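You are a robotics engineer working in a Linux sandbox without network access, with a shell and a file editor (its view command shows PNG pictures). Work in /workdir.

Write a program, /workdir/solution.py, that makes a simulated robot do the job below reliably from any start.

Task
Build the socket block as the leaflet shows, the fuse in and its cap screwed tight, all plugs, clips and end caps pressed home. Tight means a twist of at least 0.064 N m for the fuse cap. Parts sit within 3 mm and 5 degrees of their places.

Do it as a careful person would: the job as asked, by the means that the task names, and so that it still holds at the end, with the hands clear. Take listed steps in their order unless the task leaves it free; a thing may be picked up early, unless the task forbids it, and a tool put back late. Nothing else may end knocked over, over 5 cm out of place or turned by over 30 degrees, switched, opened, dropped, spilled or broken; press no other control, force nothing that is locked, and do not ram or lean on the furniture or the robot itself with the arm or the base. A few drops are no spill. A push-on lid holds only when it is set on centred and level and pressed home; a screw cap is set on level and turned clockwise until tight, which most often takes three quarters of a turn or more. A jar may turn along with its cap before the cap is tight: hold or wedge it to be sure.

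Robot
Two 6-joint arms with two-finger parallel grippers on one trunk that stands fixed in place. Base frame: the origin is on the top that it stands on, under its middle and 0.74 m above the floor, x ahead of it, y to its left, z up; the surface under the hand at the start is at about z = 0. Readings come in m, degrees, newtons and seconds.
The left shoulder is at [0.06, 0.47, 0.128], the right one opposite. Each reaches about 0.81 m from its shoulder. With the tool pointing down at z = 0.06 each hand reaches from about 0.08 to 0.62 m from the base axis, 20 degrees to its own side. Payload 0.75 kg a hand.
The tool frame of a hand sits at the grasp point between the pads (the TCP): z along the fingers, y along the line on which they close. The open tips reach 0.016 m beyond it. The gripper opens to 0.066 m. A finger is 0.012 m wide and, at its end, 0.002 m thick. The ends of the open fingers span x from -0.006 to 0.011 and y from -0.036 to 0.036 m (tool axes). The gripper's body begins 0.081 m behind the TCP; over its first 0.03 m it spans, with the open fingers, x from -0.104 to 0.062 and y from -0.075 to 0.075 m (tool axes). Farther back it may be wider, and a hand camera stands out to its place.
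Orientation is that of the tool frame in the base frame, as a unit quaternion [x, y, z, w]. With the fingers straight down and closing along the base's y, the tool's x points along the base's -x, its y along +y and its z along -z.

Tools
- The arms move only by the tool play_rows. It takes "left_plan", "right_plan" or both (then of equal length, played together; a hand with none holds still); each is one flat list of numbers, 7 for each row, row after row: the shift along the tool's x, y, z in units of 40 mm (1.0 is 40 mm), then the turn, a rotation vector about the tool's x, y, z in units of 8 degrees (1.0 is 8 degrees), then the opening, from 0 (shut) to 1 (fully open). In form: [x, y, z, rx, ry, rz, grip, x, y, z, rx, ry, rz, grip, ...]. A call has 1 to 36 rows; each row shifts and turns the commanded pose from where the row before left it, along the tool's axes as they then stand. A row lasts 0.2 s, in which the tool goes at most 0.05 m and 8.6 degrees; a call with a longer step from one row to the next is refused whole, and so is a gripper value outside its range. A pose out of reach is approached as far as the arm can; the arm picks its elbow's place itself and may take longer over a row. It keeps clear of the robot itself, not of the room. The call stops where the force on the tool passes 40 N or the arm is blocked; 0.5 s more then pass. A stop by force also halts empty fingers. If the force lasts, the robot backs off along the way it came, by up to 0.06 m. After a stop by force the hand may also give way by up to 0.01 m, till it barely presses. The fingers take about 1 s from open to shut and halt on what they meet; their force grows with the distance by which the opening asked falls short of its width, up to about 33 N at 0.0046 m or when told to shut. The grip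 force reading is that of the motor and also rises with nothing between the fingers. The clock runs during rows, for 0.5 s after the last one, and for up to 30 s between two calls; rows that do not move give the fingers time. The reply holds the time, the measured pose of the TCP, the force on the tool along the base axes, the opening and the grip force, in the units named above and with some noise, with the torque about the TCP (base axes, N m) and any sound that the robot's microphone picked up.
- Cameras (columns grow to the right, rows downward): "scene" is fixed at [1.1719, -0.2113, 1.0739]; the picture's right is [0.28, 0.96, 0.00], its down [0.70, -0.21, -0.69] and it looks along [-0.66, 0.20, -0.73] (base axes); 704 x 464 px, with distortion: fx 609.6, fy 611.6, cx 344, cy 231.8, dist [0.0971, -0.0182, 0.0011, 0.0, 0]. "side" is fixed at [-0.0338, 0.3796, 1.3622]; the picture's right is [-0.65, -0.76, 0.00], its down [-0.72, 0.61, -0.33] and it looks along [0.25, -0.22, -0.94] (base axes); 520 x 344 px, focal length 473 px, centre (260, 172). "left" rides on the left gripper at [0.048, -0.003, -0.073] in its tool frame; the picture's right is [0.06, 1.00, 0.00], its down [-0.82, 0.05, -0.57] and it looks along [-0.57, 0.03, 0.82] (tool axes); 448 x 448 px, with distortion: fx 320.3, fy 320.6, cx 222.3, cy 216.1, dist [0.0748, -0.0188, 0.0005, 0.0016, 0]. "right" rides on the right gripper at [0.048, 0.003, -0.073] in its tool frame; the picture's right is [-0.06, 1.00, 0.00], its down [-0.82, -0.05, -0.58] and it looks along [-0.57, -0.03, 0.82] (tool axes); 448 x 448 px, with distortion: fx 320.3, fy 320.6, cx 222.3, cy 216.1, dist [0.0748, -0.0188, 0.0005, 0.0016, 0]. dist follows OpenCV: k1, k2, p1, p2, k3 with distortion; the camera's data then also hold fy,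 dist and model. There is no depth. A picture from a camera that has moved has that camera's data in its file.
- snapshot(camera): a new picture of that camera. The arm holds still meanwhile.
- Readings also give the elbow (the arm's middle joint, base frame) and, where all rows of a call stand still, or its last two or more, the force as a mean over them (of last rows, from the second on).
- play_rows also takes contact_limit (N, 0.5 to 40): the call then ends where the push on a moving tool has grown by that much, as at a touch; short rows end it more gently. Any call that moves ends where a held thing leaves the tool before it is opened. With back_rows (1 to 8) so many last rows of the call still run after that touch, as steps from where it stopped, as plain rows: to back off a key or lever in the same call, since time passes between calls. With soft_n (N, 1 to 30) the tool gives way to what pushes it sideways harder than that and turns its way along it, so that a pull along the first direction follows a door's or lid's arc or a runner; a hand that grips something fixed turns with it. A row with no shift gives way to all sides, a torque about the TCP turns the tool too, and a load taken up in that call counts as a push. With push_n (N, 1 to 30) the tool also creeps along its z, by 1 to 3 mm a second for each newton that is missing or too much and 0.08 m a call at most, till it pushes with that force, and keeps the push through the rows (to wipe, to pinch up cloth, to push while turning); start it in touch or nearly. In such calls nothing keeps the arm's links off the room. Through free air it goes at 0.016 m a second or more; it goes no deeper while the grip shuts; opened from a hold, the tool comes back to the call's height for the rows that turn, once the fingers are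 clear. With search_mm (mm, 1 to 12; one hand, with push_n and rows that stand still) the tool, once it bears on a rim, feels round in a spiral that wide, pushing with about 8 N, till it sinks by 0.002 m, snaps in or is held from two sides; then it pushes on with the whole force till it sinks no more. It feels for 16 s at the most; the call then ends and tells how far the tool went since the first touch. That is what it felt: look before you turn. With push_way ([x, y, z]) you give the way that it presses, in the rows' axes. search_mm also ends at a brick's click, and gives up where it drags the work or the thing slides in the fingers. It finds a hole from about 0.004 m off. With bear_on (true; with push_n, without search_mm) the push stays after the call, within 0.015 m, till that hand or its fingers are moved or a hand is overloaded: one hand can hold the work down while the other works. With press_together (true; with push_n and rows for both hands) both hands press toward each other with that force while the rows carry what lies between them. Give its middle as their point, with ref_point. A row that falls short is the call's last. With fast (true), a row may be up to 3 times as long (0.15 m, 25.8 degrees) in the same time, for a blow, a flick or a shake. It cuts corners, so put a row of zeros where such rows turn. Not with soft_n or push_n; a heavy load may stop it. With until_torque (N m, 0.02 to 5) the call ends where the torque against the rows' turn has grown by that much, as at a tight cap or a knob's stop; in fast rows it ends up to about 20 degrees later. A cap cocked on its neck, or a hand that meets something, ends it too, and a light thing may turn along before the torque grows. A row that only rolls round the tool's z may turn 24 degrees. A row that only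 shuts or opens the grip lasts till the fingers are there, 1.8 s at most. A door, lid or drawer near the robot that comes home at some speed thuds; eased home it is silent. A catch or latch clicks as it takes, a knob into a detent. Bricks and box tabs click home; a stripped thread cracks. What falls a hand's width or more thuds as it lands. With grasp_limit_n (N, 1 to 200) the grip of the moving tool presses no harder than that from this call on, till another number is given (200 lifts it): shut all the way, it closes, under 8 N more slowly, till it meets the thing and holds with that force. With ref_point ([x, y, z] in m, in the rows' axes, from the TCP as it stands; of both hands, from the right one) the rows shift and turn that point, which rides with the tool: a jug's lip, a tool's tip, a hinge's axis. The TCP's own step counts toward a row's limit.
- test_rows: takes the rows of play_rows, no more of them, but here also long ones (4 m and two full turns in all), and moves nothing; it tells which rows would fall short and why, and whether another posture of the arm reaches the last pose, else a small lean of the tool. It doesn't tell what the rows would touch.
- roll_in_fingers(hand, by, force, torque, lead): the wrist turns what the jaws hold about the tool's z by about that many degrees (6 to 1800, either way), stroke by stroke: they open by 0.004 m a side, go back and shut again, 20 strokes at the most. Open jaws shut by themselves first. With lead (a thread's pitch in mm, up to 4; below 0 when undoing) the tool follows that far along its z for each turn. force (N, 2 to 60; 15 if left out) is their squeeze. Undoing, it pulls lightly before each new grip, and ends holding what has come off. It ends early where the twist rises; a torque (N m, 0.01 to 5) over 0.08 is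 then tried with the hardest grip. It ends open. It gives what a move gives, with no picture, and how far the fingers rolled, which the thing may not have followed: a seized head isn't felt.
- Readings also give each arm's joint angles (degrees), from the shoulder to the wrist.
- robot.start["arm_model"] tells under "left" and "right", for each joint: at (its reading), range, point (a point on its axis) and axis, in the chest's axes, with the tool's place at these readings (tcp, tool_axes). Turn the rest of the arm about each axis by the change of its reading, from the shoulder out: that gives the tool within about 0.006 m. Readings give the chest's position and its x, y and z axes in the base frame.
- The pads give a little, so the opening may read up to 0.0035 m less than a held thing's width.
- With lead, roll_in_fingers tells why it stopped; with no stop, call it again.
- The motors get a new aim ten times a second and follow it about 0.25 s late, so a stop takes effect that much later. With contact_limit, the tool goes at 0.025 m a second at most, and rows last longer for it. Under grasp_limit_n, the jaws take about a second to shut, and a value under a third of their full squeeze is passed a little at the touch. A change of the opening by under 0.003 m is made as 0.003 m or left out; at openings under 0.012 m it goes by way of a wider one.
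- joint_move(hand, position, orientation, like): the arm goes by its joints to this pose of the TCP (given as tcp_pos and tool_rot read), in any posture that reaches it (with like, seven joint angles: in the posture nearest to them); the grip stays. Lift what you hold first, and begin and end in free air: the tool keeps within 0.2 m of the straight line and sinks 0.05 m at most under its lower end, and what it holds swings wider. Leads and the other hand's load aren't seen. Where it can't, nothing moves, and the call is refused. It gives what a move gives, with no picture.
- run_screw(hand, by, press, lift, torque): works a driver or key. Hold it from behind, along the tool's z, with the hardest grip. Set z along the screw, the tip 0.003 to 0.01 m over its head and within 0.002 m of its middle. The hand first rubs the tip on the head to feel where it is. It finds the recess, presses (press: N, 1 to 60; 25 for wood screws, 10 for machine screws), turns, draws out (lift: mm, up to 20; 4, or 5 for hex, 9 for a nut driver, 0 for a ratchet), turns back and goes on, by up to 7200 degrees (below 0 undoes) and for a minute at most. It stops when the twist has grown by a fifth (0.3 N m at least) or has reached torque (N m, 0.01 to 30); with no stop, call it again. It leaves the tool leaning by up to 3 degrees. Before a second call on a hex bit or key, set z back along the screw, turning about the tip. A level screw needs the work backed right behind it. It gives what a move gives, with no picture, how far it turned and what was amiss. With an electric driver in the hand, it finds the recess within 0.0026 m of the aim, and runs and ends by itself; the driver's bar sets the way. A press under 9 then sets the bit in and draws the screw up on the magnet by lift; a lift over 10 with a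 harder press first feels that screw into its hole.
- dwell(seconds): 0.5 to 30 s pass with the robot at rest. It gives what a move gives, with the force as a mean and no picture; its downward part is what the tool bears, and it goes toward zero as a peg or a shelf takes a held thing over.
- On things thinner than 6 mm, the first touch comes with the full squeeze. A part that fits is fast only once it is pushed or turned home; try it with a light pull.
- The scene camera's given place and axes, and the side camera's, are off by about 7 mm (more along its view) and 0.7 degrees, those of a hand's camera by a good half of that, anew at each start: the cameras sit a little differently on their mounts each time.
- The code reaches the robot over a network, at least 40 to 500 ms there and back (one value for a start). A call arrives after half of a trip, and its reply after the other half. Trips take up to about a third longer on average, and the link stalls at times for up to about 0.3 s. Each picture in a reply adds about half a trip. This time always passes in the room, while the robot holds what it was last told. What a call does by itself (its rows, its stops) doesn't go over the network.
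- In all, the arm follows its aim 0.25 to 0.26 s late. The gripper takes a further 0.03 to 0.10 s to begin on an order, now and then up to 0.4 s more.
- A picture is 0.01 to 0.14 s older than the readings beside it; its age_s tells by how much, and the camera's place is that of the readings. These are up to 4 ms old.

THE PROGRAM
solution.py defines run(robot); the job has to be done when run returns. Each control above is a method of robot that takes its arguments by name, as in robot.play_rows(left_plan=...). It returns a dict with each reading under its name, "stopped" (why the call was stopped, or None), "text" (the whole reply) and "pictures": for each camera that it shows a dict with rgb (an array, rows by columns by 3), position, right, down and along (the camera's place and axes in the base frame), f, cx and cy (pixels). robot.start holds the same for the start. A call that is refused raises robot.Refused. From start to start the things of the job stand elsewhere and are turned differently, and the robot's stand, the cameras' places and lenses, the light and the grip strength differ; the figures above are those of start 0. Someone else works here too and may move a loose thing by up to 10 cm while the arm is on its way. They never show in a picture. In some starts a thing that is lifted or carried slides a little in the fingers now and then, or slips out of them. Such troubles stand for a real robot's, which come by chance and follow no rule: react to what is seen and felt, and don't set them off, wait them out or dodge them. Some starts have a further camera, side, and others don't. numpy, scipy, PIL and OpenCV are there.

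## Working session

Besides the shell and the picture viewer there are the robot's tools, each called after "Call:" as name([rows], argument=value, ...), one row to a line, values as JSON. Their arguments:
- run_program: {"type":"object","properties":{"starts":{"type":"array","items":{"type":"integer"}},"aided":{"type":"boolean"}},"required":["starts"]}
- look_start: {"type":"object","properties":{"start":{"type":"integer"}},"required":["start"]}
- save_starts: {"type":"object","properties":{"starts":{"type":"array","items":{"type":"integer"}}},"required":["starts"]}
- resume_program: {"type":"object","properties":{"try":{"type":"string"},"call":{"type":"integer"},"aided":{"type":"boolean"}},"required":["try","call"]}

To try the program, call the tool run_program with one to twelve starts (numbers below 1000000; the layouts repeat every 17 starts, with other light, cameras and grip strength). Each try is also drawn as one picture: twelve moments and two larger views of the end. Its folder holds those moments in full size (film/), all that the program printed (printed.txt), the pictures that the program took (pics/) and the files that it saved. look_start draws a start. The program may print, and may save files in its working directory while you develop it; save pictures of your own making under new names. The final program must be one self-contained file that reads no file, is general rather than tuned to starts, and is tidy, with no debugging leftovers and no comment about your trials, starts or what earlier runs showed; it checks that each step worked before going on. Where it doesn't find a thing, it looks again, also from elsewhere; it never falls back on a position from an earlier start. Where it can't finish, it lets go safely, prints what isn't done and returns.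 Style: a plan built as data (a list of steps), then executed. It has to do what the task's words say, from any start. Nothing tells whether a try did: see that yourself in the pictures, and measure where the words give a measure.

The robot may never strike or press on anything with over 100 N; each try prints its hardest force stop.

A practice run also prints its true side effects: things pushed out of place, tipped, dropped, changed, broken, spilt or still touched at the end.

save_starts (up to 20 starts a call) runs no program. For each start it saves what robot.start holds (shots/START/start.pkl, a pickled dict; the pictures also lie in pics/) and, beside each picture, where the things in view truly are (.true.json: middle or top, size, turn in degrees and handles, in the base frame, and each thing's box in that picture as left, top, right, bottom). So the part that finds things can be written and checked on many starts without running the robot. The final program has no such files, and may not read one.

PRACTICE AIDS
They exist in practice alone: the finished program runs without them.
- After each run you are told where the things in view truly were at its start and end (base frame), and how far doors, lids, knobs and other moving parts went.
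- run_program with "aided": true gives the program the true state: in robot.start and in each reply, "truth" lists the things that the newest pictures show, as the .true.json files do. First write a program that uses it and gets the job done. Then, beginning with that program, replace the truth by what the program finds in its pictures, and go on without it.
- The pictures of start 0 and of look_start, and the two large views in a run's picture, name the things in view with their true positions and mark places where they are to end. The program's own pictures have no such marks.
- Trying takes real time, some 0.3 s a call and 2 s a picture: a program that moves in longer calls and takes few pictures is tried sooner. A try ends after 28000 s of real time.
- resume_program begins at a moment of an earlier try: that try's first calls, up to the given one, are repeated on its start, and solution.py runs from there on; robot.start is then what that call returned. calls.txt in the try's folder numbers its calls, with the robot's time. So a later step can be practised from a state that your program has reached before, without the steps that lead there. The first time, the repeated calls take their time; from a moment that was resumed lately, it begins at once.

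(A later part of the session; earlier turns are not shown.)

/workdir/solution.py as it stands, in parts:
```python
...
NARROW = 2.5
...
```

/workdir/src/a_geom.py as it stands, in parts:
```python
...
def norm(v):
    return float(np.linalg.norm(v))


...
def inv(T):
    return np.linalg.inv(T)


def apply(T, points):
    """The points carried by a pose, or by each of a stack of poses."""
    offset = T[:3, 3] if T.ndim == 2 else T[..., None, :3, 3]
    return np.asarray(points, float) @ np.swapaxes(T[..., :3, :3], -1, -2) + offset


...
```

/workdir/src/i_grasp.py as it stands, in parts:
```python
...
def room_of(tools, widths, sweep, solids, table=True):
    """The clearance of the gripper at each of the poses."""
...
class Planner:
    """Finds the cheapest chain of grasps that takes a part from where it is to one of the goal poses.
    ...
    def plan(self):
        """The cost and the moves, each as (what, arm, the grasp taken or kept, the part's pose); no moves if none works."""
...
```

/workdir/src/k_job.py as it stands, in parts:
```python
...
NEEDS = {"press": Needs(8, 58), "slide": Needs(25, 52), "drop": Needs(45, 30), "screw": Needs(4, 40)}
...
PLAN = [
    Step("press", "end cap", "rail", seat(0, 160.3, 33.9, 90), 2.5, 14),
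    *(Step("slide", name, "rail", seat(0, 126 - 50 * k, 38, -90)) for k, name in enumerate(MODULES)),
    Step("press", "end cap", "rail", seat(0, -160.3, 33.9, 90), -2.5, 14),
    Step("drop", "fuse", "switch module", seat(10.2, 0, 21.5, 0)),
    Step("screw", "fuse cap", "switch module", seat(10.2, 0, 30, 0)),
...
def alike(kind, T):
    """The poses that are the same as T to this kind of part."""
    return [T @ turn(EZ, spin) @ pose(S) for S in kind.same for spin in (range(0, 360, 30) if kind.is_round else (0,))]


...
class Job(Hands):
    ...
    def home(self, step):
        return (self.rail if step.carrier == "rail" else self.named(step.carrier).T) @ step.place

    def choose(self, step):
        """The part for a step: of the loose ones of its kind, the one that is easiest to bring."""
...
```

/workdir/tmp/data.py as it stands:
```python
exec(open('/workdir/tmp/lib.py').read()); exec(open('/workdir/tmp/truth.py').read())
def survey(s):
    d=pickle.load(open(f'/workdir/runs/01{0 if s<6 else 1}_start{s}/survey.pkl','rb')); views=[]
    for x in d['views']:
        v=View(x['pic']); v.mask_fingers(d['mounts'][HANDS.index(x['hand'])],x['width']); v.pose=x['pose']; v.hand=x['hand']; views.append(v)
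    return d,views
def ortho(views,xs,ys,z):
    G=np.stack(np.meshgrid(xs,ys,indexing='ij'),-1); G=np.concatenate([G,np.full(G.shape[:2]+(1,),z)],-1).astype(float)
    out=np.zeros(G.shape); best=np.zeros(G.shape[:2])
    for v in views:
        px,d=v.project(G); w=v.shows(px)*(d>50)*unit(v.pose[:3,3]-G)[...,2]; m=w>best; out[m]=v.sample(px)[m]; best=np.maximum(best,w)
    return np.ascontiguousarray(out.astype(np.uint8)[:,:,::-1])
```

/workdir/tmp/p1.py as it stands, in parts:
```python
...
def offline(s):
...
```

```bash
cd /workdir; cat > tmp/p2.py <<'E'
use_=open('/workdir/tmp/p1.py').read().split("if __name__")[0]; exec(use_)
for s,k in ((1,11),(1,12),(6,7),(6,14),(4,17),(7,12),(15,14),(2,11),(9,12),(12,12),(13,7),(14,7),(16,12)):
    cell=offline(s)
    for st in PLAN[:k]:
        p=cell.choose(st); p.T=cell.home(st); p.placed=True
    st=PLAN[k]; p=cell.choose(st); out=[]
    for ko in (cell.keep_outs,[]):
        cell.keep_outs=ko
        P=Planner(cell,p,alike(p.kind,cell.home(st)),NEEDS[st.action]); n0=np.isfinite(P.costs[-1]).sum(1); op=np.flatnonzero(np.isfinite(P.costs[-1]).any(0))
        room=room_of(p.T@P.T[op],P.width[op],NARROW,P.solids); c,m=P.plan(); out.append((n0,np.sort(room)[::-1][:4],round(float(c))))
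    b=apply(inv(cell.calibration.base),p.T[:3,3]); 
    print(s,p.name,p.T[:3,3],f'r={norm(np.abs(b[:2])-(60,470)):.0f}',out)
E
OMP_NUM_THREADS=1 python3 tmp/p2.py; cat tmp/x_r.py; head -60 runs/022_start6/log.txt | cut -c1-200
```

```text
@guarded
def run(robot):
    s=robot.start
    chain=Chain(s['arm_model']['left'],pose(np.array(s['chest axes'],float).T,1000*np.array(s['chest position'],float)))
    T0=read_pose(s,'left'); first=True
    for lean in (-45,-30,-15,0,15,30):
      for yaw in (0,90,-90,170):
        out=[]
        for z in (16,40,73,110,160):
            W=shift(*chain.shoulder[:2])@turn(EZ,-45)
            poses=[W@shift(r,0,z)@turn(EY,lean)@pose(DOWN)@turn(EZ,yaw) for r in range(260,59,-6)]
            mid=W@shift(280,0,150)@pose(DOWN)@turn(EZ,yaw/2)
            rows=[];last=T0
            for T in [mid]+poses:
                l=inv(last)@T; rows+=[*l[:3,3]/40,*logv(l)/8,1.0]; last=T
            r=robot.test_rows(left_plan=[float(v) for v in rows])
            key=[k for k in r if 'short' in k]
            if key and first: log(r['text'][:1500]); first=False
            out.append(str(r[key[0]])[:60] if key else 'ok')
        log(lean,yaw,out)
[1] left hand would fall short: row 10, 11, 12, 13, 14, 15, 16, 17, 18, 19, 20, 21, 22, 23, 24, 25, 26, 27, 28, 29, 30, 31, 32, 33, 34, 35 (row 10: the arm would meet the robot's body; short by 0.006 
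[5] -45 0 ['row 10, 11, 12, 13, 14, 15, 16, 17, 18, 19, 20, 21, 22, 23, ', 'row 10, 11, 12, 13, 14, 15, 16, 17, 18, 19, 20, 21, 22, 23, ', 'row 18, 19, 20, 21, 22, 23, 24, 25, 26, 27, 28, 29, 30, 31, 
[10] -45 90 ['row 2, 3, 4, 5, 6, 7, 8, 9, 10, 11, 12, 13, 14, 15, 16, 17, ', 'row 2, 3, 4, 5, 6, 7, 8, 9, 10, 11, 12, 13, 14, 15, 16, 17, ', 'row 8, 9, 10, 11, 12, 13, 14, 15, 16, 17, 18, 19, 20, 21, 
[15] -45 -90 ['row 2, 3, 4, 5, 6, 7, 8, 9, 10, 11, 12, 13, 14, 15, 16, 17, ', 'row 2, 3, 4, 5, 6, 7, 8, 9, 10, 11, 12, 13, 14, 15, 16, 17, ', 'row 8, 9, 10, 11, 12, 13, 14, 15, 16, 17, 18, 19, 20, 21,
[20] -45 170 ['row 2, 3, 4, 5, 6, 7, 8, 9, 10, 11, 12, 13, 14, 15, 16, 17, ', 'row 2, 3, 4, 5, 6, 7, 8, 9, 10, 11, 12, 13, 14, 15, 16, 17, ', 'row 2, 3, 4, 5, 6, 7, 8, 9, 10, 11, 12, 13, 14, 15, 16, 1
[25] -30 0 ['row 11, 12, 13, 14, 15, 16, 17, 18, 19, 20, 21, 22, 23, 24, ', 'row 11, 12, 13, 14, 15, 16, 17, 18, 19, 20, 21, 22, 23, 24, ', 'row 21, 22, 23, 24, 25, 26, 27, 28, 29, 30, 31, 32, 33, 34,
[30] -30 90 ['row 8, 9, 10, 11, 12, 13, 14, 15, 16, 17, 18, 19, 20, 21, 22', 'row 9, 10, 11, 12, 13, 14, 15, 16, 17, 18, 19, 20, 21, 22, 2', 'row 15, 16, 17, 18, 19, 20, 21, 22, 23, 24, 25, 26, 27, 28
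[35] -30 -90 ['row 8, 9, 10, 11, 12, 13, 14, 15, 16, 17, 18, 19, 20, 21, 22', 'row 9, 10, 11, 12, 13, 14, 15, 16, 17, 18, 19, 20, 21, 22, 2', 'row 15, 16, 17, 18, 19, 20, 21, 22, 23, 24, 25, 26, 27, 2
[40] -30 170 ['row 2, 3, 4, 5, 6, 7, 8, 9, 10, 11, 12, 13, 14, 15, 16, 17, ', 'row 2, 3, 4, 5, 6, 7, 8, 9, 10, 11, 12, 13, 14, 15, 16, 17, ', 'row 11, 12, 13, 14, 15, 16, 17, 18, 19, 20, 21, 22, 23, 2
[45] -15 0 ['row 14, 15, 16, 17, 18, 19, 20, 21, 22, 23, 24, 25, 26, 27, ', 'row 22, 23, 24, 25, 26, 27, 28, 29, 30, 31, 32, 33, 34, 35 (', 'row 25, 26, 27, 28, 29, 30, 31, 32, 33, 34, 35 (row 25: the
[50] -15 90 ['row 11, 12, 13, 14, 15, 16, 17, 18, 19, 20, 21, 22, 23, 24, ', 'row 15, 16, 17, 18, 19, 20, 21, 22, 23, 24, 25, 26, 27, 28, ', 'row 18, 19, 20, 21, 22, 23, 24, 25, 26, 27, 28, 29, 30, 31
[55] -15 -90 ['row 11, 12, 13, 14, 15, 16, 17, 18, 19, 20, 21, 22, 23, 24, ', 'row 15, 16, 17, 18, 19, 20, 21, 22, 23, 24, 25, 26, 27, 28, ', 'row 18, 19, 20, 21, 22, 23, 24, 25, 26, 27, 28, 29, 30, 3
[60] -15 170 ['row 6, 7, 8, 9, 10, 11, 12, 13, 14, 15, 16, 17, 18, 19, 20, ', 'row 15, 16, 17, 18, 19, 20, 21, 22, 23, 24, 25, 26, 27, 28, ', 'row 20, 21, 22, 23, 24, 25, 26, 27, 28, 29, 30, 31, 32, 3
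[65] 0 0 ['row 24, 25, 26, 27, 28, 29, 30, 31, 32, 33, 34, 35 (row 24: ', 'row 25, 26, 27, 28, 29, 30, 31, 32, 33, 34, 35 (row 25: the ', 'row 26, 27, 28, 29, 30, 31, 32, 33, 34, 35 (row 26: the arm '
[70] 0 90 ['row 17, 18, 19, 20, 21, 22, 23, 24, 25, 26, 27, 28, 29, 30, ', 'row 17, 18, 19, 20, 21, 22, 23, 24, 25, 26, 27, 28, 29, 30, ', 'row 19, 20, 21, 22, 23, 24, 25, 26, 27, 28, 29, 30, 31, 32, 
[75] 0 -90 ['row 17, 18, 19, 20, 21, 22, 23, 24, 25, 26, 27, 28, 29, 30, ', 'row 17, 18, 19, 20, 21, 22, 23, 24, 25, 26, 27, 28, 29, 30, ', 'row 20, 21, 22, 23, 24, 25, 26, 27, 28, 29, 30, 31, 32, 33,
[80] 0 170 ['row 19, 20, 21, 22, 23, 24, 25, 26, 27, 28, 29, 30, 31, 32, ', 'row 23, 24, 25, 26, 27, 28, 29, 30, 31, 32, 33, 34, 35 (row ', 'row 25, 26, 27, 28, 29, 30, 31, 32, 33, 34, 35 (row 25: the
[85] 15 0 ['row 26, 27, 28, 29, 30, 31, 32, 33, 34, 35 (row 26: the arm ', 'row 26, 27, 28, 29, 30, 31, 32, 33, 34, 35 (row 26: the arm ', 'row 25, 26, 27, 28, 29, 30, 31, 32, 33, 34, 35 (row 25: the 
[90] 15 90 ['row 19, 20, 21, 22, 23, 24, 25, 26, 27, 28, 29, 30, 31, 32, ', 'row 19, 20, 21, 22, 23, 24, 25, 26, 27, 28, 29, 30, 31, 32, ', 'row 20, 21, 22, 23, 24, 25, 26, 27, 28, 29, 30, 31, 32, 33,
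[95] 15 -90 ['row 19, 20, 21, 22, 23, 24, 25, 26, 27, 28, 29, 30, 31, 32, ', 'row 19, 20, 21, 22, 23, 24, 25, 26, 27, 28, 29, 30, 31, 32, ', 'row 20, 21, 22, 23, 24, 25, 26, 27, 28, 29, 30, 31, 32, 33
[100] 15 170 ['row 25, 26, 27, 28, 29, 30, 31, 32, 33, 34, 35 (row 25: the ', 'row 25, 26, 27, 28, 29, 30, 31, 32, 33, 34, 35 (row 25: the ', 'row 26, 27, 28, 29, 30, 31, 32, 33, 34, 35 (row 26: the a
[105] 30 0 ['row 27, 28, 29, 30, 31, 32, 33, 34, 35 (row 27: the arm woul', 'row 25, 26, 27, 28, 29, 30, 31, 32, 33, 34, 35 (row 25: the ', 'row 25, 26, 27, 28, 29, 30, 31, 32, 33, 34, 35 (row 25: the
[110] 30 90 ['row 21, 22, 23, 24, 25, 26, 27, 28, 29, 30, 31, 32, 33, 34, ', 'row 21, 22, 23, 24, 25, 26, 27, 28, 29, 30, 31, 32, 33, 34, ', 'row 20, 21, 22, 23, 24, 25, 26, 27, 28, 29, 30, 31, 32, 33
[115] 30 -90 ['row 21, 22, 23, 24, 25, 26, 27, 28, 29, 30, 31, 32, 33, 34, ', 'row 21, 22, 23, 24, 25, 26, 27, 28, 29, 30, 31, 32, 33, 34, ', 'row 20, 21, 22, 23, 24, 25, 26, 27, 28, 29, 30, 31, 32, 3
[120] 30 170 ['row 26, 27, 28, 29, 30, 31, 32, 33, 34, 35 (row 26: the arm ', 'row 26, 27, 28, 29, 30, 31, 32, 33, 34, 35 (row 26: the arm ', 'row 25, 26, 27, 28, 29, 30, 31, 32, 33, 34, 35 (row 25: t
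[120] end; robot time 0 cpu 1Traceback (most recent call last):
  File "/workdir/tmp/p2.py", line 10, in <module>
    room=room_of(p.T@P.T[op],P.width[op],NARROW,P.solids); c,m=P.plan(); out.append((n0,np.sort(room)[::-1][:4],round(float(c))))
                                                                                                                ~~~~~^^^^^^^^^^
OverflowError: cannot convert float infinity to integer
```

```bash
cd /workdir; ls; ls src tmp runs | head -150; wc src/*
```

```text
old
pics
runs
shots
solution.py
src
start0
tmp
runs:
002_start0
003_start0
004_start0
005_start0
006_start0
007_start1
008_start2
009_start0
010_start0
010_start1
010_start2
010_start3
010_start4
010_start5
011_start10
011_start11
011_start12
011_start13
011_start14
011_start15
011_start16
011_start6
011_start7
011_start8
011_start9
012_start3
013_start3
014_start3
015_start3
016_start3
017_start3
018_start3
018_start7
019_start3
020_start3
021_start0
021_start10
021_start13
021_start3
021_start6
021_start7
022_start6

src:
a_geom.py
b_shape.py
c_models.py
d_view.py
e_calib.py
f_arm.py
g_find.py
h_cell.py
i_grasp.py
j_hands.py
k_job.py

tmp:
a.png
all.txt
b.png
ba0.py
base.py
board.pkl
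board.py
board2.pkl
build.py
c.png
c1.py
colours.txt
cover.py
data.py
dev.py
e1.py
e2.py
e3.py
e4.py
ed.py
err.pkl
err.py
err2.py
err3.py
err4.py
fingers.py
keep.py
ld.py
lib.py
m.py
m0.png
m1.png
m2.png
m3.png
mont.py
mounts.pkl
ortho.py
p1.py
p1a.txt
p1b.txt
p2.py
pA.txt
pB.txt
parts.pkl
parts.py
parts2.pkl
parts2.py
pix.pkl
play.py
q.py
s.sh
s2.py
s3.py
s4.py
seedA.pkl
seedA.txt
seedB.pkl
seedB.txt
stiff.py
t1.py
t2.py
t3.py
t4.py
t5.py
t6.py
t7.py
t8.py
t9.py
tr.py
truth.py
x_a.py
x_b.py
x_ins.py
x_k.py
x_noise.py
x_r.py
x_settle.py
x_survey.py
   179    874   6374 src/a_geom.py
   155    958   7164 src/b_shape.py
   210   1343   9871 src/c_models.py
   236   1611  12365 src/d_view.py
   112    665   4900 src/e_calib.py
   206   1096   9880 src/f_arm.py
   296   2115  15899 src/g_find.py
   231   1329  11286 src/h_cell.py
   229   1578  12421 src/i_grasp.py
   290   1789  15196 src/j_hands.py
   392   2451  20686 src/k_job.py
  2536  15809 126042 total
```

```bash
cd /workdir; cat src/a_geom.py src/b_shape.py src/c_models.py
```

```text
"""Builds the socket block of the leaflet with two soft arms and their hand cameras.

Lengths are in millimetres and angles in degrees unless a name says otherwise. Poses are 4x4 matrices.
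The world frame is tied to the wooden board: its origin lies on the table under the middle of the rail, its y
runs along the rail to the left.
"""
import collections
import contextlib
import copy
import functools
import itertools
import re

import cv2
import numpy as np
from scipy.spatial import ConvexHull
from scipy.spatial.transform import Rotation

HANDS = ("left", "right")
EX, EY, EZ = np.eye(3)


# ---------------------------------------------------------------- poses

def rot(axis, degrees):
    return rotv(unit(np.asarray(axis, float)) * degrees)


def rotv(vector):
    """Rotation matrix of a rotation vector in degrees."""
    return cv2.Rodrigues(np.radians(np.asarray(vector, float)))[0]


def logv(R):
    return np.degrees(Rotation.from_matrix(R[:3, :3]).as_rotvec())


def unit(v):
    return v / (np.linalg.norm(v, axis=-1, keepdims=True) + 1e-12)


def norm(v):
    return float(np.linalg.norm(v))


def pose(R=None, p=(0, 0, 0)):
    T = np.eye(4)
    if R is not None:
        T[:3, :3] = R[:3, :3]
    T[:3, 3] = p
    return T


def shift(x=0.0, y=0.0, z=0.0):
    return pose(None, (x, y, z))


def turn(axis, degrees):
    return pose(rot(axis, degrees))


def inv(T):
    return np.linalg.inv(T)


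def apply(T, points):
    """The points carried by a pose, or by each of a stack of poses."""
    offset = T[:3, 3] if T.ndim == 2 else T[..., None, :3, 3]
    return np.asarray(points, float) @ np.swapaxes(T[..., :3, :3], -1, -2) + offset


def moved(T, step):
    """T shifted by step[:3] and turned about its own origin by step[3:], both in the outer frame's axes."""
    R = rotv(step[3:]) @ T[:3, :3] if len(step) > 3 else T
    return pose(R, T[:3, 3] + step[:3])


def gap(A, B):
    """The step that moves B onto A."""
    return np.r_[A[:3, 3] - B[:3, 3], logv(A[:3, :3] @ B[:3, :3].T)]


def axes(z, y):
    """The rotation with this z axis whose y axis is nearest to y."""
    z = unit(np.asarray(z, float))
    x = unit(np.cross(y, z))
    return np.c_[x, np.cross(z, x), z]


def wrap(degrees, period=360.0):
    return (degrees + period / 2) % period - period / 2


def heading(v):
    return float(np.degrees(np.arctan2(v[1], v[0])))


def angle_between(a, b):
    return float(np.degrees(np.arccos(np.clip(unit(a) @ unit(b), -1, 1))))


DOWN = axes(-EZ, EY)


def spins(axis, degrees):
    """Rotation matrices about one coordinate axis, for an array of angles."""
    c, s = np.cos(np.radians(degrees)), np.sin(np.radians(degrees))
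    i, j = (axis + 1) % 3, (axis + 2) % 3
    R = np.zeros(np.shape(degrees) + (3, 3))
    R[..., axis, axis] = 1
    R[..., i, i], R[..., i, j], R[..., j, i], R[..., j, j] = c, -s, s, c
    return R


def between(A, B, share):
    return moved(A, share * gap(B, A))


class Chain:
    """Kinematics of one arm: waist, shoulder, elbow, forearm roll, wrist pitch and wrist roll.

    Poses are in the base frame; all methods take stacks of poses or of joint angles as well.
    """
    AXES = (2, 1, 1, 0, 1, 0)
    TOOL = np.array([[0, 0, 1], [0, 1, 0], [-1, 0, 0]], float)

    def __init__(self, model, chest):
        used = [0, 1, 3, 4, 5, 6]
        points = apply(chest, 1000 * np.array(model["point"], float)[used])
        tool = chest @ pose(np.array(model["tool_axes"], float).T, 1000 * np.array(model["tcp"], float))
        self.shoulder = points[1]
        self.links = (0, norm(points[2] - points[1]), norm(points[4] - points[2]), 0, 0, norm(tool[:3, 3] - points[4]))
        rest = self.inverse(tool)
        signs = np.sign((self.forward(rest)[2] * (np.array(model["axis"], float)[used] @ chest[:3, :3].T)).sum(1))
        travel = (np.array(model["range"], float) - np.array(model["at"], float)[:, None])[used]
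        self.limits = np.sort(rest[:, None] + signs[:, None] * travel, axis=1)

    def forward(self, q):
        """The tool's pose, and the joints' points and axes."""
        R, p = np.eye(3), np.broadcast_to(self.shoulder, q.shape[:-1] + (3,))
        points, directions = [], []
        for j, (axis, length) in enumerate(zip(self.AXES, self.links)):
            R = R @ spins(axis, q[..., j])
            points.append(p)
            directions.append(R[..., axis])
            p = p + length * R[..., 0]
        T = np.zeros(q.shape[:-1] + (4, 4))
        T[..., :3, :3], T[..., :3, 3], T[..., 3, 3] = R @ self.TOOL, p, 1
        return T, np.stack(points, -2), np.stack(directions, -2)

    def inverse(self, T):
        """Joint angles with the elbow up; NaN where the pose is out of reach."""
        upper, fore = self.links[1:3]
        w = T[..., :3, 3] - self.links[5] * T[..., :3, 2] - self.shoulder
        d = np.linalg.norm(w, axis=-1)
        cosine = (d * d - upper * upper - fore * fore) / (2 * upper * fore)
        bend = np.arccos(np.where(np.abs(cosine) < 1, cosine, np.nan))
        lift = np.arcsin(w[..., 2] / d) + np.arctan2(fore * np.sin(bend), upper + fore * np.cos(bend))
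        waist, lift, bend = np.degrees([np.arctan2(w[..., 1], w[..., 0]), lift, bend])
        R = np.swapaxes(spins(2, waist) @ spins(1, bend - lift), -1, -2) @ T[..., :3, :3] @ self.TOOL.T
        wrist = np.degrees([np.arctan2(R[..., 1, 0], -R[..., 2, 0]), np.arccos(np.clip(R[..., 0, 0], -1, 1)),
                            np.arctan2(R[..., 0, 1], R[..., 0, 2])])
        return np.stack([waist, -lift, bend, *wrist], -1)

    def jacobian(self, q):
        """The tool's step per degree of each joint."""
        T, points, directions = self.forward(q)
        return np.r_[np.radians(np.cross(directions, T[:3, 3] - points)).T, directions.T]

    def loads(self, q):
        """The torque of the arm's own weight on each joint, roughly, in N m."""
        T, points, directions = self.forward(q)
        masses = ((2, 0.8, (points[..., 1, :] + points[..., 2, :]) / 2), (3, 0.7, (points[..., 2, :] + points[..., 4, :]) / 2),
                  (5, 0.9, T[..., :3, 3] - 130 * T[..., :3, 2]))
        out = np.zeros(q.shape)
        for joints, mass, centre in masses:
            lever = (centre[..., None, :] - points[..., :joints, :]) / 1000
            out[..., :joints] += mass * 9.81 * (np.cross(lever, -EZ) * directions[..., :joints, :]).sum(-1)
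        return out


# ---------------------------------------------------------------- shapes

def corners(lo, hi):
    return np.array(list(itertools.product(*zip(lo, hi))), float)


class Solid:
    """A convex body with eight corners, listed like those of a box."""

    def __init__(self, points, planes=None):
        self.points = np.asarray(points, float)
        self.planes = np.unique(ConvexHull(self.points).equations.round(5), axis=0) if planes is None else planes
        self.lo, self.hi = self.points.min(0), self.points.max(0)

    def at(self, T):
        return Solid(apply(T, self.points), self.planes @ inv(T))

    def skin(self, spacing):
        """Points all over its surface."""
        cube = self.points.reshape(2, 2, 2, 3)
        counts = [2 + int(np.linalg.norm(np.diff(cube, axis=k), axis=-1).max() / spacing) for k in range(3)]
        grid = np.array(list(itertools.product(*(np.linspace(0, 1, n) for n in counts))))
        grid = grid[((grid == 0) | (grid == 1)).any(1)]
        u, v, w = (np.c_[1 - g, g] for g in grid.T)
        return np.einsum("ni,nj,nk,ijkd->nd", u, v, w, cube)


def clearance(points, solids, cap=25.0, table=True):
    """How far each point is from the table and from the solids, up to cap."""
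    flat = points.reshape(-1, 3)
    order = np.argsort(flat[:, 2])
    flat = flat[order]
    x, y, z = flat.T.copy()
    best = np.minimum(z, cap) if table else np.full(len(z), float(cap))
    lo, hi = flat.min(0) - cap, flat.max(0) + cap
    for s in solids:
        if (s.lo < hi).all() and (s.hi > lo).all():
            a, b = np.searchsorted(z, (s.lo[2] - cap, s.hi[2] + cap))
            near = a + np.flatnonzero((x[a:b] > s.lo[0] - cap) & (x[a:b] < s.hi[0] + cap)
                                      & (y[a:b] > s.lo[1] - cap) & (y[a:b] < s.hi[1] + cap))
            best[near] = np.minimum(best[near], (s.planes[:, :3] @ flat[near].T + s.planes[:, 3:]).max(0))
    out = np.empty(len(best))
    out[order] = best
    return out.reshape(points.shape[:-1])


class Shape:
    """Points along the edges of a rigid thing, and the blocks that make it opaque, in its own frame."""

    def __init__(self, spacing=2.0):
        self.spacing = spacing
        self.rows = []
        self.blocks = []
        self.solids = []

    def count(self, length):
        return max(1, int(round(length / self.spacing)))

    def edge(self, a, b, n1, n2=None, radius=0.0, weight=1.0):
        """A straight edge between faces with normals n1 and n2; with a radius, the core of a rounded edge."""
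        a, b = np.asarray(a, float), np.asarray(b, float)
        n = self.count(norm(b - a))
        rest = np.r_[unit(b - a), n1, n1 if n2 is None else n2, radius, weight, norm(b - a) / n]
        for f in (np.arange(n) + 0.5) / n:
            self.rows.append(np.r_[a + f * (b - a), rest])
        return self

    def block(self, lo, hi, inset=0.3):
        self.solids.append(Solid(corners(lo, hi)))
        self.blocks.append((np.asarray(lo, float) + inset, np.asarray(hi, float) - inset))
        return self

    def box(self, lo, hi, radius=0.0, weight=1.0, foot=1.0):
        """A box; foot weighs the edges of its lowest face."""
        self.block(lo, hi, 0.3 + 0.43 * radius)
        ends = np.array([np.add(lo, radius), np.subtract(hi, radius)], float)
        for k, i, j in ((0, 1, 2), (1, 0, 2), (2, 0, 1)):
            for si, sj in itertools.product((0, 1), repeat=2):
                a, b = ends.copy()
                a[i] = b[i] = ends[si, i]
                a[j] = b[j] = ends[sj, j]
                w = weight * (foot if j == 2 and sj == 0 else 1.0)
                if w > 0:
                    self.edge(a, b, np.eye(3)[i] * (2 * si - 1), np.eye(3)[j] * (2 * sj - 1), radius, w)
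        return self

    def rect(self, x0, x1, y0, y1, z, weight=1.0):
        corners = [(x0, y0, z), (x1, y0, z), (x1, y1, z), (x0, y1, z)]
        for a, b in zip(corners, corners[1:] + corners[:1]):
            self.edge(a, b, EZ, weight=weight)
        return self

    def circle(self, x, y, z, radius, face=EZ, rim=False, weight=1.0):
        n = max(12, self.count(2 * np.pi * radius))
        for a in np.arange(n) * 2 * np.pi / n:
            out = np.array([np.cos(a), np.sin(a), 0])
            self.rows.append(np.r_[(x, y, z) + radius * out, np.cross(EZ, out), face, out if rim else face,
                                   0, weight, 2 * np.pi * radius / n])
        return self

    def rod(self, x, y, z0, z1, radius, weight=1.0, ends=(1.0, 1.0)):
        """A cylinder along z; ends weighs its two rims."""
        self.block((x - radius, y - radius, z0), (x + radius, y + radius, z1), np.array([0.32 * radius, 0.32 * radius, 0.2]))
        for side in (-1, 1):
            self.edge((x, y, z0), (x, y, z1), np.zeros(3), radius=side * radius, weight=weight)
        for z, face, w in ((z0, -EZ, ends[0]), (z1, EZ, ends[1])):
            if w > 0:
                self.circle(x, y, z, radius, face, True, weight * w)
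        return self

    def done(self):
        rows = np.array(self.rows)
        self.p, self.t, self.n1, self.n2 = (rows[:, 3 * i:3 * i + 3] for i in range(4))
        self.radius, self.weight, self.length = rows[:, 12:].T
        self.lo = np.array([b[0] for b in self.blocks]).reshape(-1, 3)
        self.hi = np.array([b[1] for b in self.blocks]).reshape(-1, 3)
        self.reach = float(np.linalg.norm(self.p, axis=1).max() + np.abs(self.radius).max())
        return self

    def facing(self, eye):
        """The edge points as seen from eye (own frame): places, weights (0 where turned away), outward normals."""
        v = unit(eye - self.p)
        f1, f2 = (self.n1 * v).sum(1), (self.n2 * v).sum(1)
        side = unit(np.cross(self.t, v))
        mid = self.n1 + self.n2
        is_rod = ~mid.any(1)
        side *= np.where(is_rod, np.sign(self.radius), np.sign((side * mid).sum(1)))[:, None]
        outline = is_rod | (f1 * f2 < 0)
        out = np.where(outline[:, None], side, mid * 0.7071)
        weight = self.weight * (is_rod | (np.maximum(f1, f2) > 0.06))
        weight = weight * np.where((self.radius != 0) & ~outline, 0.15, 1.0)
        return self.p + np.abs(self.radius)[:, None] * out, weight, side * outline[:, None]

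    def entry(self, points, eye):
        """For rays from the eye to points (own frame): the share of the way at which each meets a block."""
        d = points - eye
        d = 1 / np.where(np.abs(d) < 1e-9, 1e-9, d)[:, None, :]
        t0, t1 = (self.lo - eye) * d, (self.hi - eye) * d
        near, far = np.minimum(t0, t1).max(2), np.maximum(t0, t1).min(2)
        return np.where((near < far) & (far > 0), near, np.inf).min(1, initial=np.inf)


def hidden(points, eye, bodies):
    """Which points are behind one of the bodies, given as (shape, pose)."""
    out = np.zeros(len(points), bool)
    rays = unit(points - eye)
    for shape, T in bodies:
        to_body = T[:3, 3] - eye
        near = ~out & (to_body @ to_body - (rays @ to_body) ** 2 < shape.reach ** 2)
        if near.any() and shape.solids:
            back = inv(T)
            out[near] = shape.entry(apply(back, points[near]), apply(back, eye)) < 1
    return out


# ---------------------------------------------------------------- the kit

FLOOR = 18.0
BOARD_TOP = 10.0
FUSE_HOLDER = (60, -375)


def make_board():
    board = Shape(2.5).box((-109.7, -419.5, 0), (209.4, 419.5, BOARD_TOP), weight=0.6, foot=0)
    board.box((-31.9, -234.9, BOARD_TOP), (31.9, -170.2, FLOOR), foot=0)
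    board.box((-31.9, 170, BOARD_TOP), (31.9, 181.9, 16.1), foot=0)
    for x, y in itertools.product((-40.1, 60.9), (-142.9, 107.1)):
        board.box((x, y, BOARD_TOP), (x + 10, y + 35.8, 16.1), foot=0)
    holders = (((-65, -5), -375, 13.9, 13.9, 20.2, 4.3, 4.3), (FUSE_HOLDER[:1], FUSE_HOLDER[1], 11.9, 11.9, 26.2, 3.9, 3.9),
               ((-75, -20, 35, 90), -300, 16.9, 12.9, 26.2, 6.9, 4.6), ((-55, 40), 265, 25.9, 14, 20.2, 15.8, 4.8),
               ((-60, 25, 110), 355, 23, 23, 33.2, 9.5, 9.5))
    for xs, y, half_x, half_y, top, hole_x, hole_y in holders:
        for x in xs:
            board.box((x - half_x, y - half_y, BOARD_TOP), (x + half_x, y + half_y, top), foot=0)
            board.rect(x - hole_x, x + hole_x, y - hole_y, y + hole_y, top)
    return board.done()


def make_rail():
    rail = Shape(2.5).box((-28.8, -168.9, BOARD_TOP), (28.8, 168.9, FLOOR), foot=0)
    rail.box((28.8, -150.4, BOARD_TOP), (60.1, 150.4, FLOOR + 0.2), foot=0)
    for side in (-1, 1):
        lip, wall = sorted((21.4 * side, 28.8 * side)), sorted((25.8 * side, 28.8 * side))
        rail.rect(*lip, -150.4, 150.4, 31.5).block((lip[0], -150.4, 28.5), (lip[1], 150.4, 31.5))
        rail.block((wall[0], -150.4, BOARD_TOP), (wall[1], 150.4, 31.5))
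        rail.rect(-15.5, 15.5, 160 * side - 4.4, 160 * side + 4.4, FLOOR)
        rail.circle(47, 75 * side, FLOOR + 0.2, 3.9)
    return rail.done()


BOARD, RAIL = make_board(), make_rail()
TABLE = Solid(corners((-368, -658, -1), (420, 566, 0)))


@functools.lru_cache(maxsize=None)
def make_gripper(width, sweep=0.0):
    """The fingers, the body, the camera and the wrist in the tool's frame; the fingers may open by sweep a side."""
    solids = []
    for side in (-1, 1):
        for z0, z1 in ((16, -14), (-14, -81)):
            solids.append(Solid([(x0 + (x1 - x0) * f, side * (width / 2 + (y0 + (y1 - y0) * f)), z)
                                 for x0, x1 in ((-2.5, -38), (8.3, 27.5)) for y0, y1 in ((0, 0), (2.2 + sweep, 42 + sweep))
                                 for z in (z0, z1) for f in [(16 - z) / 97]]))
    return solids + [Solid(corners(*box)) for box in (((-104, -75, -135), (62, 75, -81)), ((34, -22, -90), (66, 22, -64)),
                                                      ((-50, -50, -235), (50, 50, -135)))]


class Hand:
    """A gripper as a body that hides what lies behind it."""
    reach = 260.0

    def __init__(self, width):
        self.solids = make_gripper(round(width))

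    def entry(self, points, eye):
        best = np.full(len(points), np.inf)
        for solid in self.solids:
            slope = (points - eye) @ solid.planes[:, :3].T
            t = -(solid.planes @ np.r_[eye, 1]) / np.where(np.abs(slope) < 1e-9, 1e-9, slope)
            near, far = np.where(slope < 0, t, 0).max(1), np.where(slope < 0, np.inf, t).min(1)
            best = np.where(near < far, np.minimum(best, near), best)
        return best


def make_surroundings():
    """The leaflet on its stand and the basket, in the board's frame."""
    leaflet = [(x, y, z) for xs in ((220, 366), (420, 420)) for y in (-212, 212) for x, z in zip(xs, (0, 280))]
    basket = [(x, y, z) for x in (8, 400) for ys in ((-760, -760), (-473, -468)) for y, z in zip(ys, (0, 102))]
    return [Solid(leaflet), Solid(basket)]


def make_robot_feet():
    """The arms' plates and columns and the camera pole, in the base frame."""
    solids = [Solid(corners((-45, -55, 0), (80, 55, 45))), Solid(corners((-35, -40, 0), (65, 40, 700)))]
    for y in (-470, 470):
        for radius, top in ((121, 22), (70, 175)):
            rim = [(60 + radius * np.cos(a), y + radius * np.sin(a)) for a in np.radians(np.arange(30, 360, 60))]
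            solids.append(Solid([(*p, z) for p in rim for z in (0, top)]))
    return solids


def make_keep_outs():
    """The room round each shoulder that the robot keeps its hands out of, in the base frame."""
    rim = [(120 * np.cos(a), 120 * np.sin(a)) for a in np.radians(np.arange(15, 360, 30))]
    return [Solid([(60 + x, y + side, z) for x, y in rim for z in (0, 190)]) for side in (-470, 470)]


CUBE_TURNS = [R for R in (np.eye(3)[list(order)] * signs for order in itertools.permutations(range(3))
                          for signs in itertools.product((1, -1), repeat=3)) if np.linalg.det(R) > 0]
HALF_TURN = rot(EZ, 180)


class Kind:
    """A sort of part. Its frame lies in the middle of its body, with z up as it stands in the finished block.

    half: half sizes of the body. same: turns that change nothing. tip: the length of what goes into its seat.
    mark: bright and dark points on its top or bottom. jaws: the axes along which it can be pinched.
    """

    def __init__(self, colour, half, shape, same=(), tip=0.0, is_round=False, stands=False, mark=None, jaws=(0, 1)):
        self.colour, self.half, self.shape, self.tip, self.is_round = colour, np.array(half, float), shape.done(), tip, is_round
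        self.same, self.stands, self.mark, self.jaws = [np.eye(3), *same], stands, mark, (0,) if is_round else jaws
        self.skin = np.concatenate([solid.skin(5) for solid in self.shape.solids])
        self.hull = (Shape().rod(0, 0, -half[2], half[2], half[0]) if is_round else Shape().box(-self.half, self.half, 1.5)).done()
        self.lookalikes = []
        for R in CUBE_TURNS:
            if np.abs(np.abs(R) @ self.half - self.half).max() < 5 and not any(self.agree(R, S) for S in self.lookalikes):
                self.lookalikes.append(R)

    def span(self, axis):
        """The middle and the width of what the fingers hold when they close along an axis."""
        tip = self.tip * (axis == 2)
        return -EZ * tip / 2, 2 * self.half[axis] + tip

    def agree(self, A, B, tolerance=40):
        """Whether two orientations are the same to this part."""
        if self.is_round:
            return any(angle_between(A[:3, :3] @ S[:, 2], B[:3, 2]) < tolerance for S in self.same)
        return any(norm(logv(A[:3, :3] @ S @ B[:3, :3].T)) < tolerance for S in self.same)


def lopsided(points):
    """The mark of a part that is brighter at these points than opposite them."""
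    return np.array([points, points @ HALF_TURN])


def module(colour, dress):
    shape = Shape().box((-24.7, -20.8, -10), (24.7, 20.8, 20), foot=0).box((-24.5, -24.8, -20), (24.5, 24.8, -10), foot=0.5)
    label = np.array([(x, y, 20) for x in range(-14, 15, 2) for y in (-17.5, -16)], float)
    return Kind(colour, (24.7, 20.8, 20), dress(shape), stands=True, mark=lopsided(label * (1, -1, 1) if colour == "white" else label))


def outlet_top(shape):
    return shape.rect(-7.9, -0.4, -7.6, -5, 20).rect(-7.9, -0.4, 5, 7.6, 20).circle(7.85, 0, 20, 2.9)


def switch_top(shape):
    return shape.box((-20.8, -10.9, 20), (-8.1, 10.9, 23.6)).rod(10.2, 0, 20, 25.2, 6.6).circle(10.2, 0, 25.2, 3.35)


def charger_top(shape):
    return shape.rect(-14.8, -9.2, -6.8, 6.8, 20).rect(9.2, 14.8, -6.8, 6.8, 20)


def data_top(shape):
    return shape.rect(-16.3, -7.7, -6.5, 6.5, 20).rect(9.6, 14.2, -8, 8, 20)


def body(half, radius, spacing=2.0):
    return Shape(spacing).box(np.negative(half), half, radius)


def plug(colour, half, radius, dial=0.0, mark=None):
    shape, foot = body(half, radius), -half[2]
    for x in (-6.35, 6.35):
        shape.box((x - 0.75, 0.8, foot - 15.8), (x + 0.75, 6.9, foot), weight=0.5)
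    shape.rod(0, -7.6, foot - 19.5, foot, 2.2, 0.7, (1, 0))
    if dial:
        shape.rod(0, 0, half[2], half[2] + 3.7, dial)
    return Kind(colour, half, shape, tip=19.5, mark=mark)


def tongued(colour, half, radius, tongue):
    """A body with a box under it that goes into a slot."""
    x, y, length = tongue
    shape = body(half, radius).box((-x, -y, -half[2] - length), (x, y, -half[2]))
    return Kind(colour, half, shape, [HALF_TURN], length, jaws=(0, 1, 2))


def clip():
    shape = body((9, 11, 9.7), 0, 1.5).rod(0, 0, -17.2, -9.7, 2.9, 1, (1, 0))
    for x in (-9, 9):
        hole = [(x, -7.4, -6.1), (x, 7.4, -6.1), (x, 7.4, 6.1), (x, -7.4, 6.1)]
        for a, b in zip(hole, hole[1:] + hole[:1]):
            shape.edge(a, b, np.sign(x) * EX)
    return Kind("orange", (9, 11, 9.7), shape, [HALF_TURN], 7.5, jaws=(0, 1, 2))


def fuse_cap():
    shape = Shape(1.5).rod(0, 0, -9.2, 9.2, 10.45).circle(0, 0, -9.2, 7.4, -EZ)
    mouth = np.array([[rot(EZ, a) @ (radius, 0, -9.2) for a in range(0, 360, 45)] for radius in (9, 3)])
    return Kind("black", (10.45, 10.45, 9.2), shape, tip=10.0, is_round=True, mark=mouth)


KINDS = {
    "switch module": module("black", switch_top),
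    "white outlet": module("white", outlet_top),
    "grey outlet": module("grey", outlet_top),
    "red outlet": module("red", outlet_top),
    "charger module": module("blue", charger_top),
    "data module": module("green", data_top),
    "end cap": tongued("black", (9, 28.8, 15.9), 2.6, (3.5, 14.9, 6.9)),
    "outlet tester": plug("yellow", (17.9, 16.1, 21), 3.4, mark=lopsided(np.array([(10, -1.5, 21), (10, 1.5, 21)]))),
    "plug timer": plug("cream", (21.1, 19.8, 17.1), 4.7, 13.7),
    "phone charger": plug("black", (15.9, 14.8, 18.8), 2.9),
    "white stick": tongued("white", (12.7, 5.2, 22.7), 1, (7, 1.8, 9)),
    "purple stick": tongued("purple", (8.8, 4.4, 20), 2, (6, 2.2, 9)),
    "pink stick": tongued("pink", (11.6, 4.6, 16.8), 1, (6, 2.2, 9)),
    "teal stick": tongued("teal", (10.5, 7.5, 18.6), 1, (5.9, 3.9, 11.3)),
    "clip": clip(),
    "fuse cap": fuse_cap(),
    "fuse": Kind("metal", (3, 3, 16), Shape(1.5).rod(0, 0, -16, 16, 3), [rot(EX, 180)], 19.7, is_round=True),
}
```

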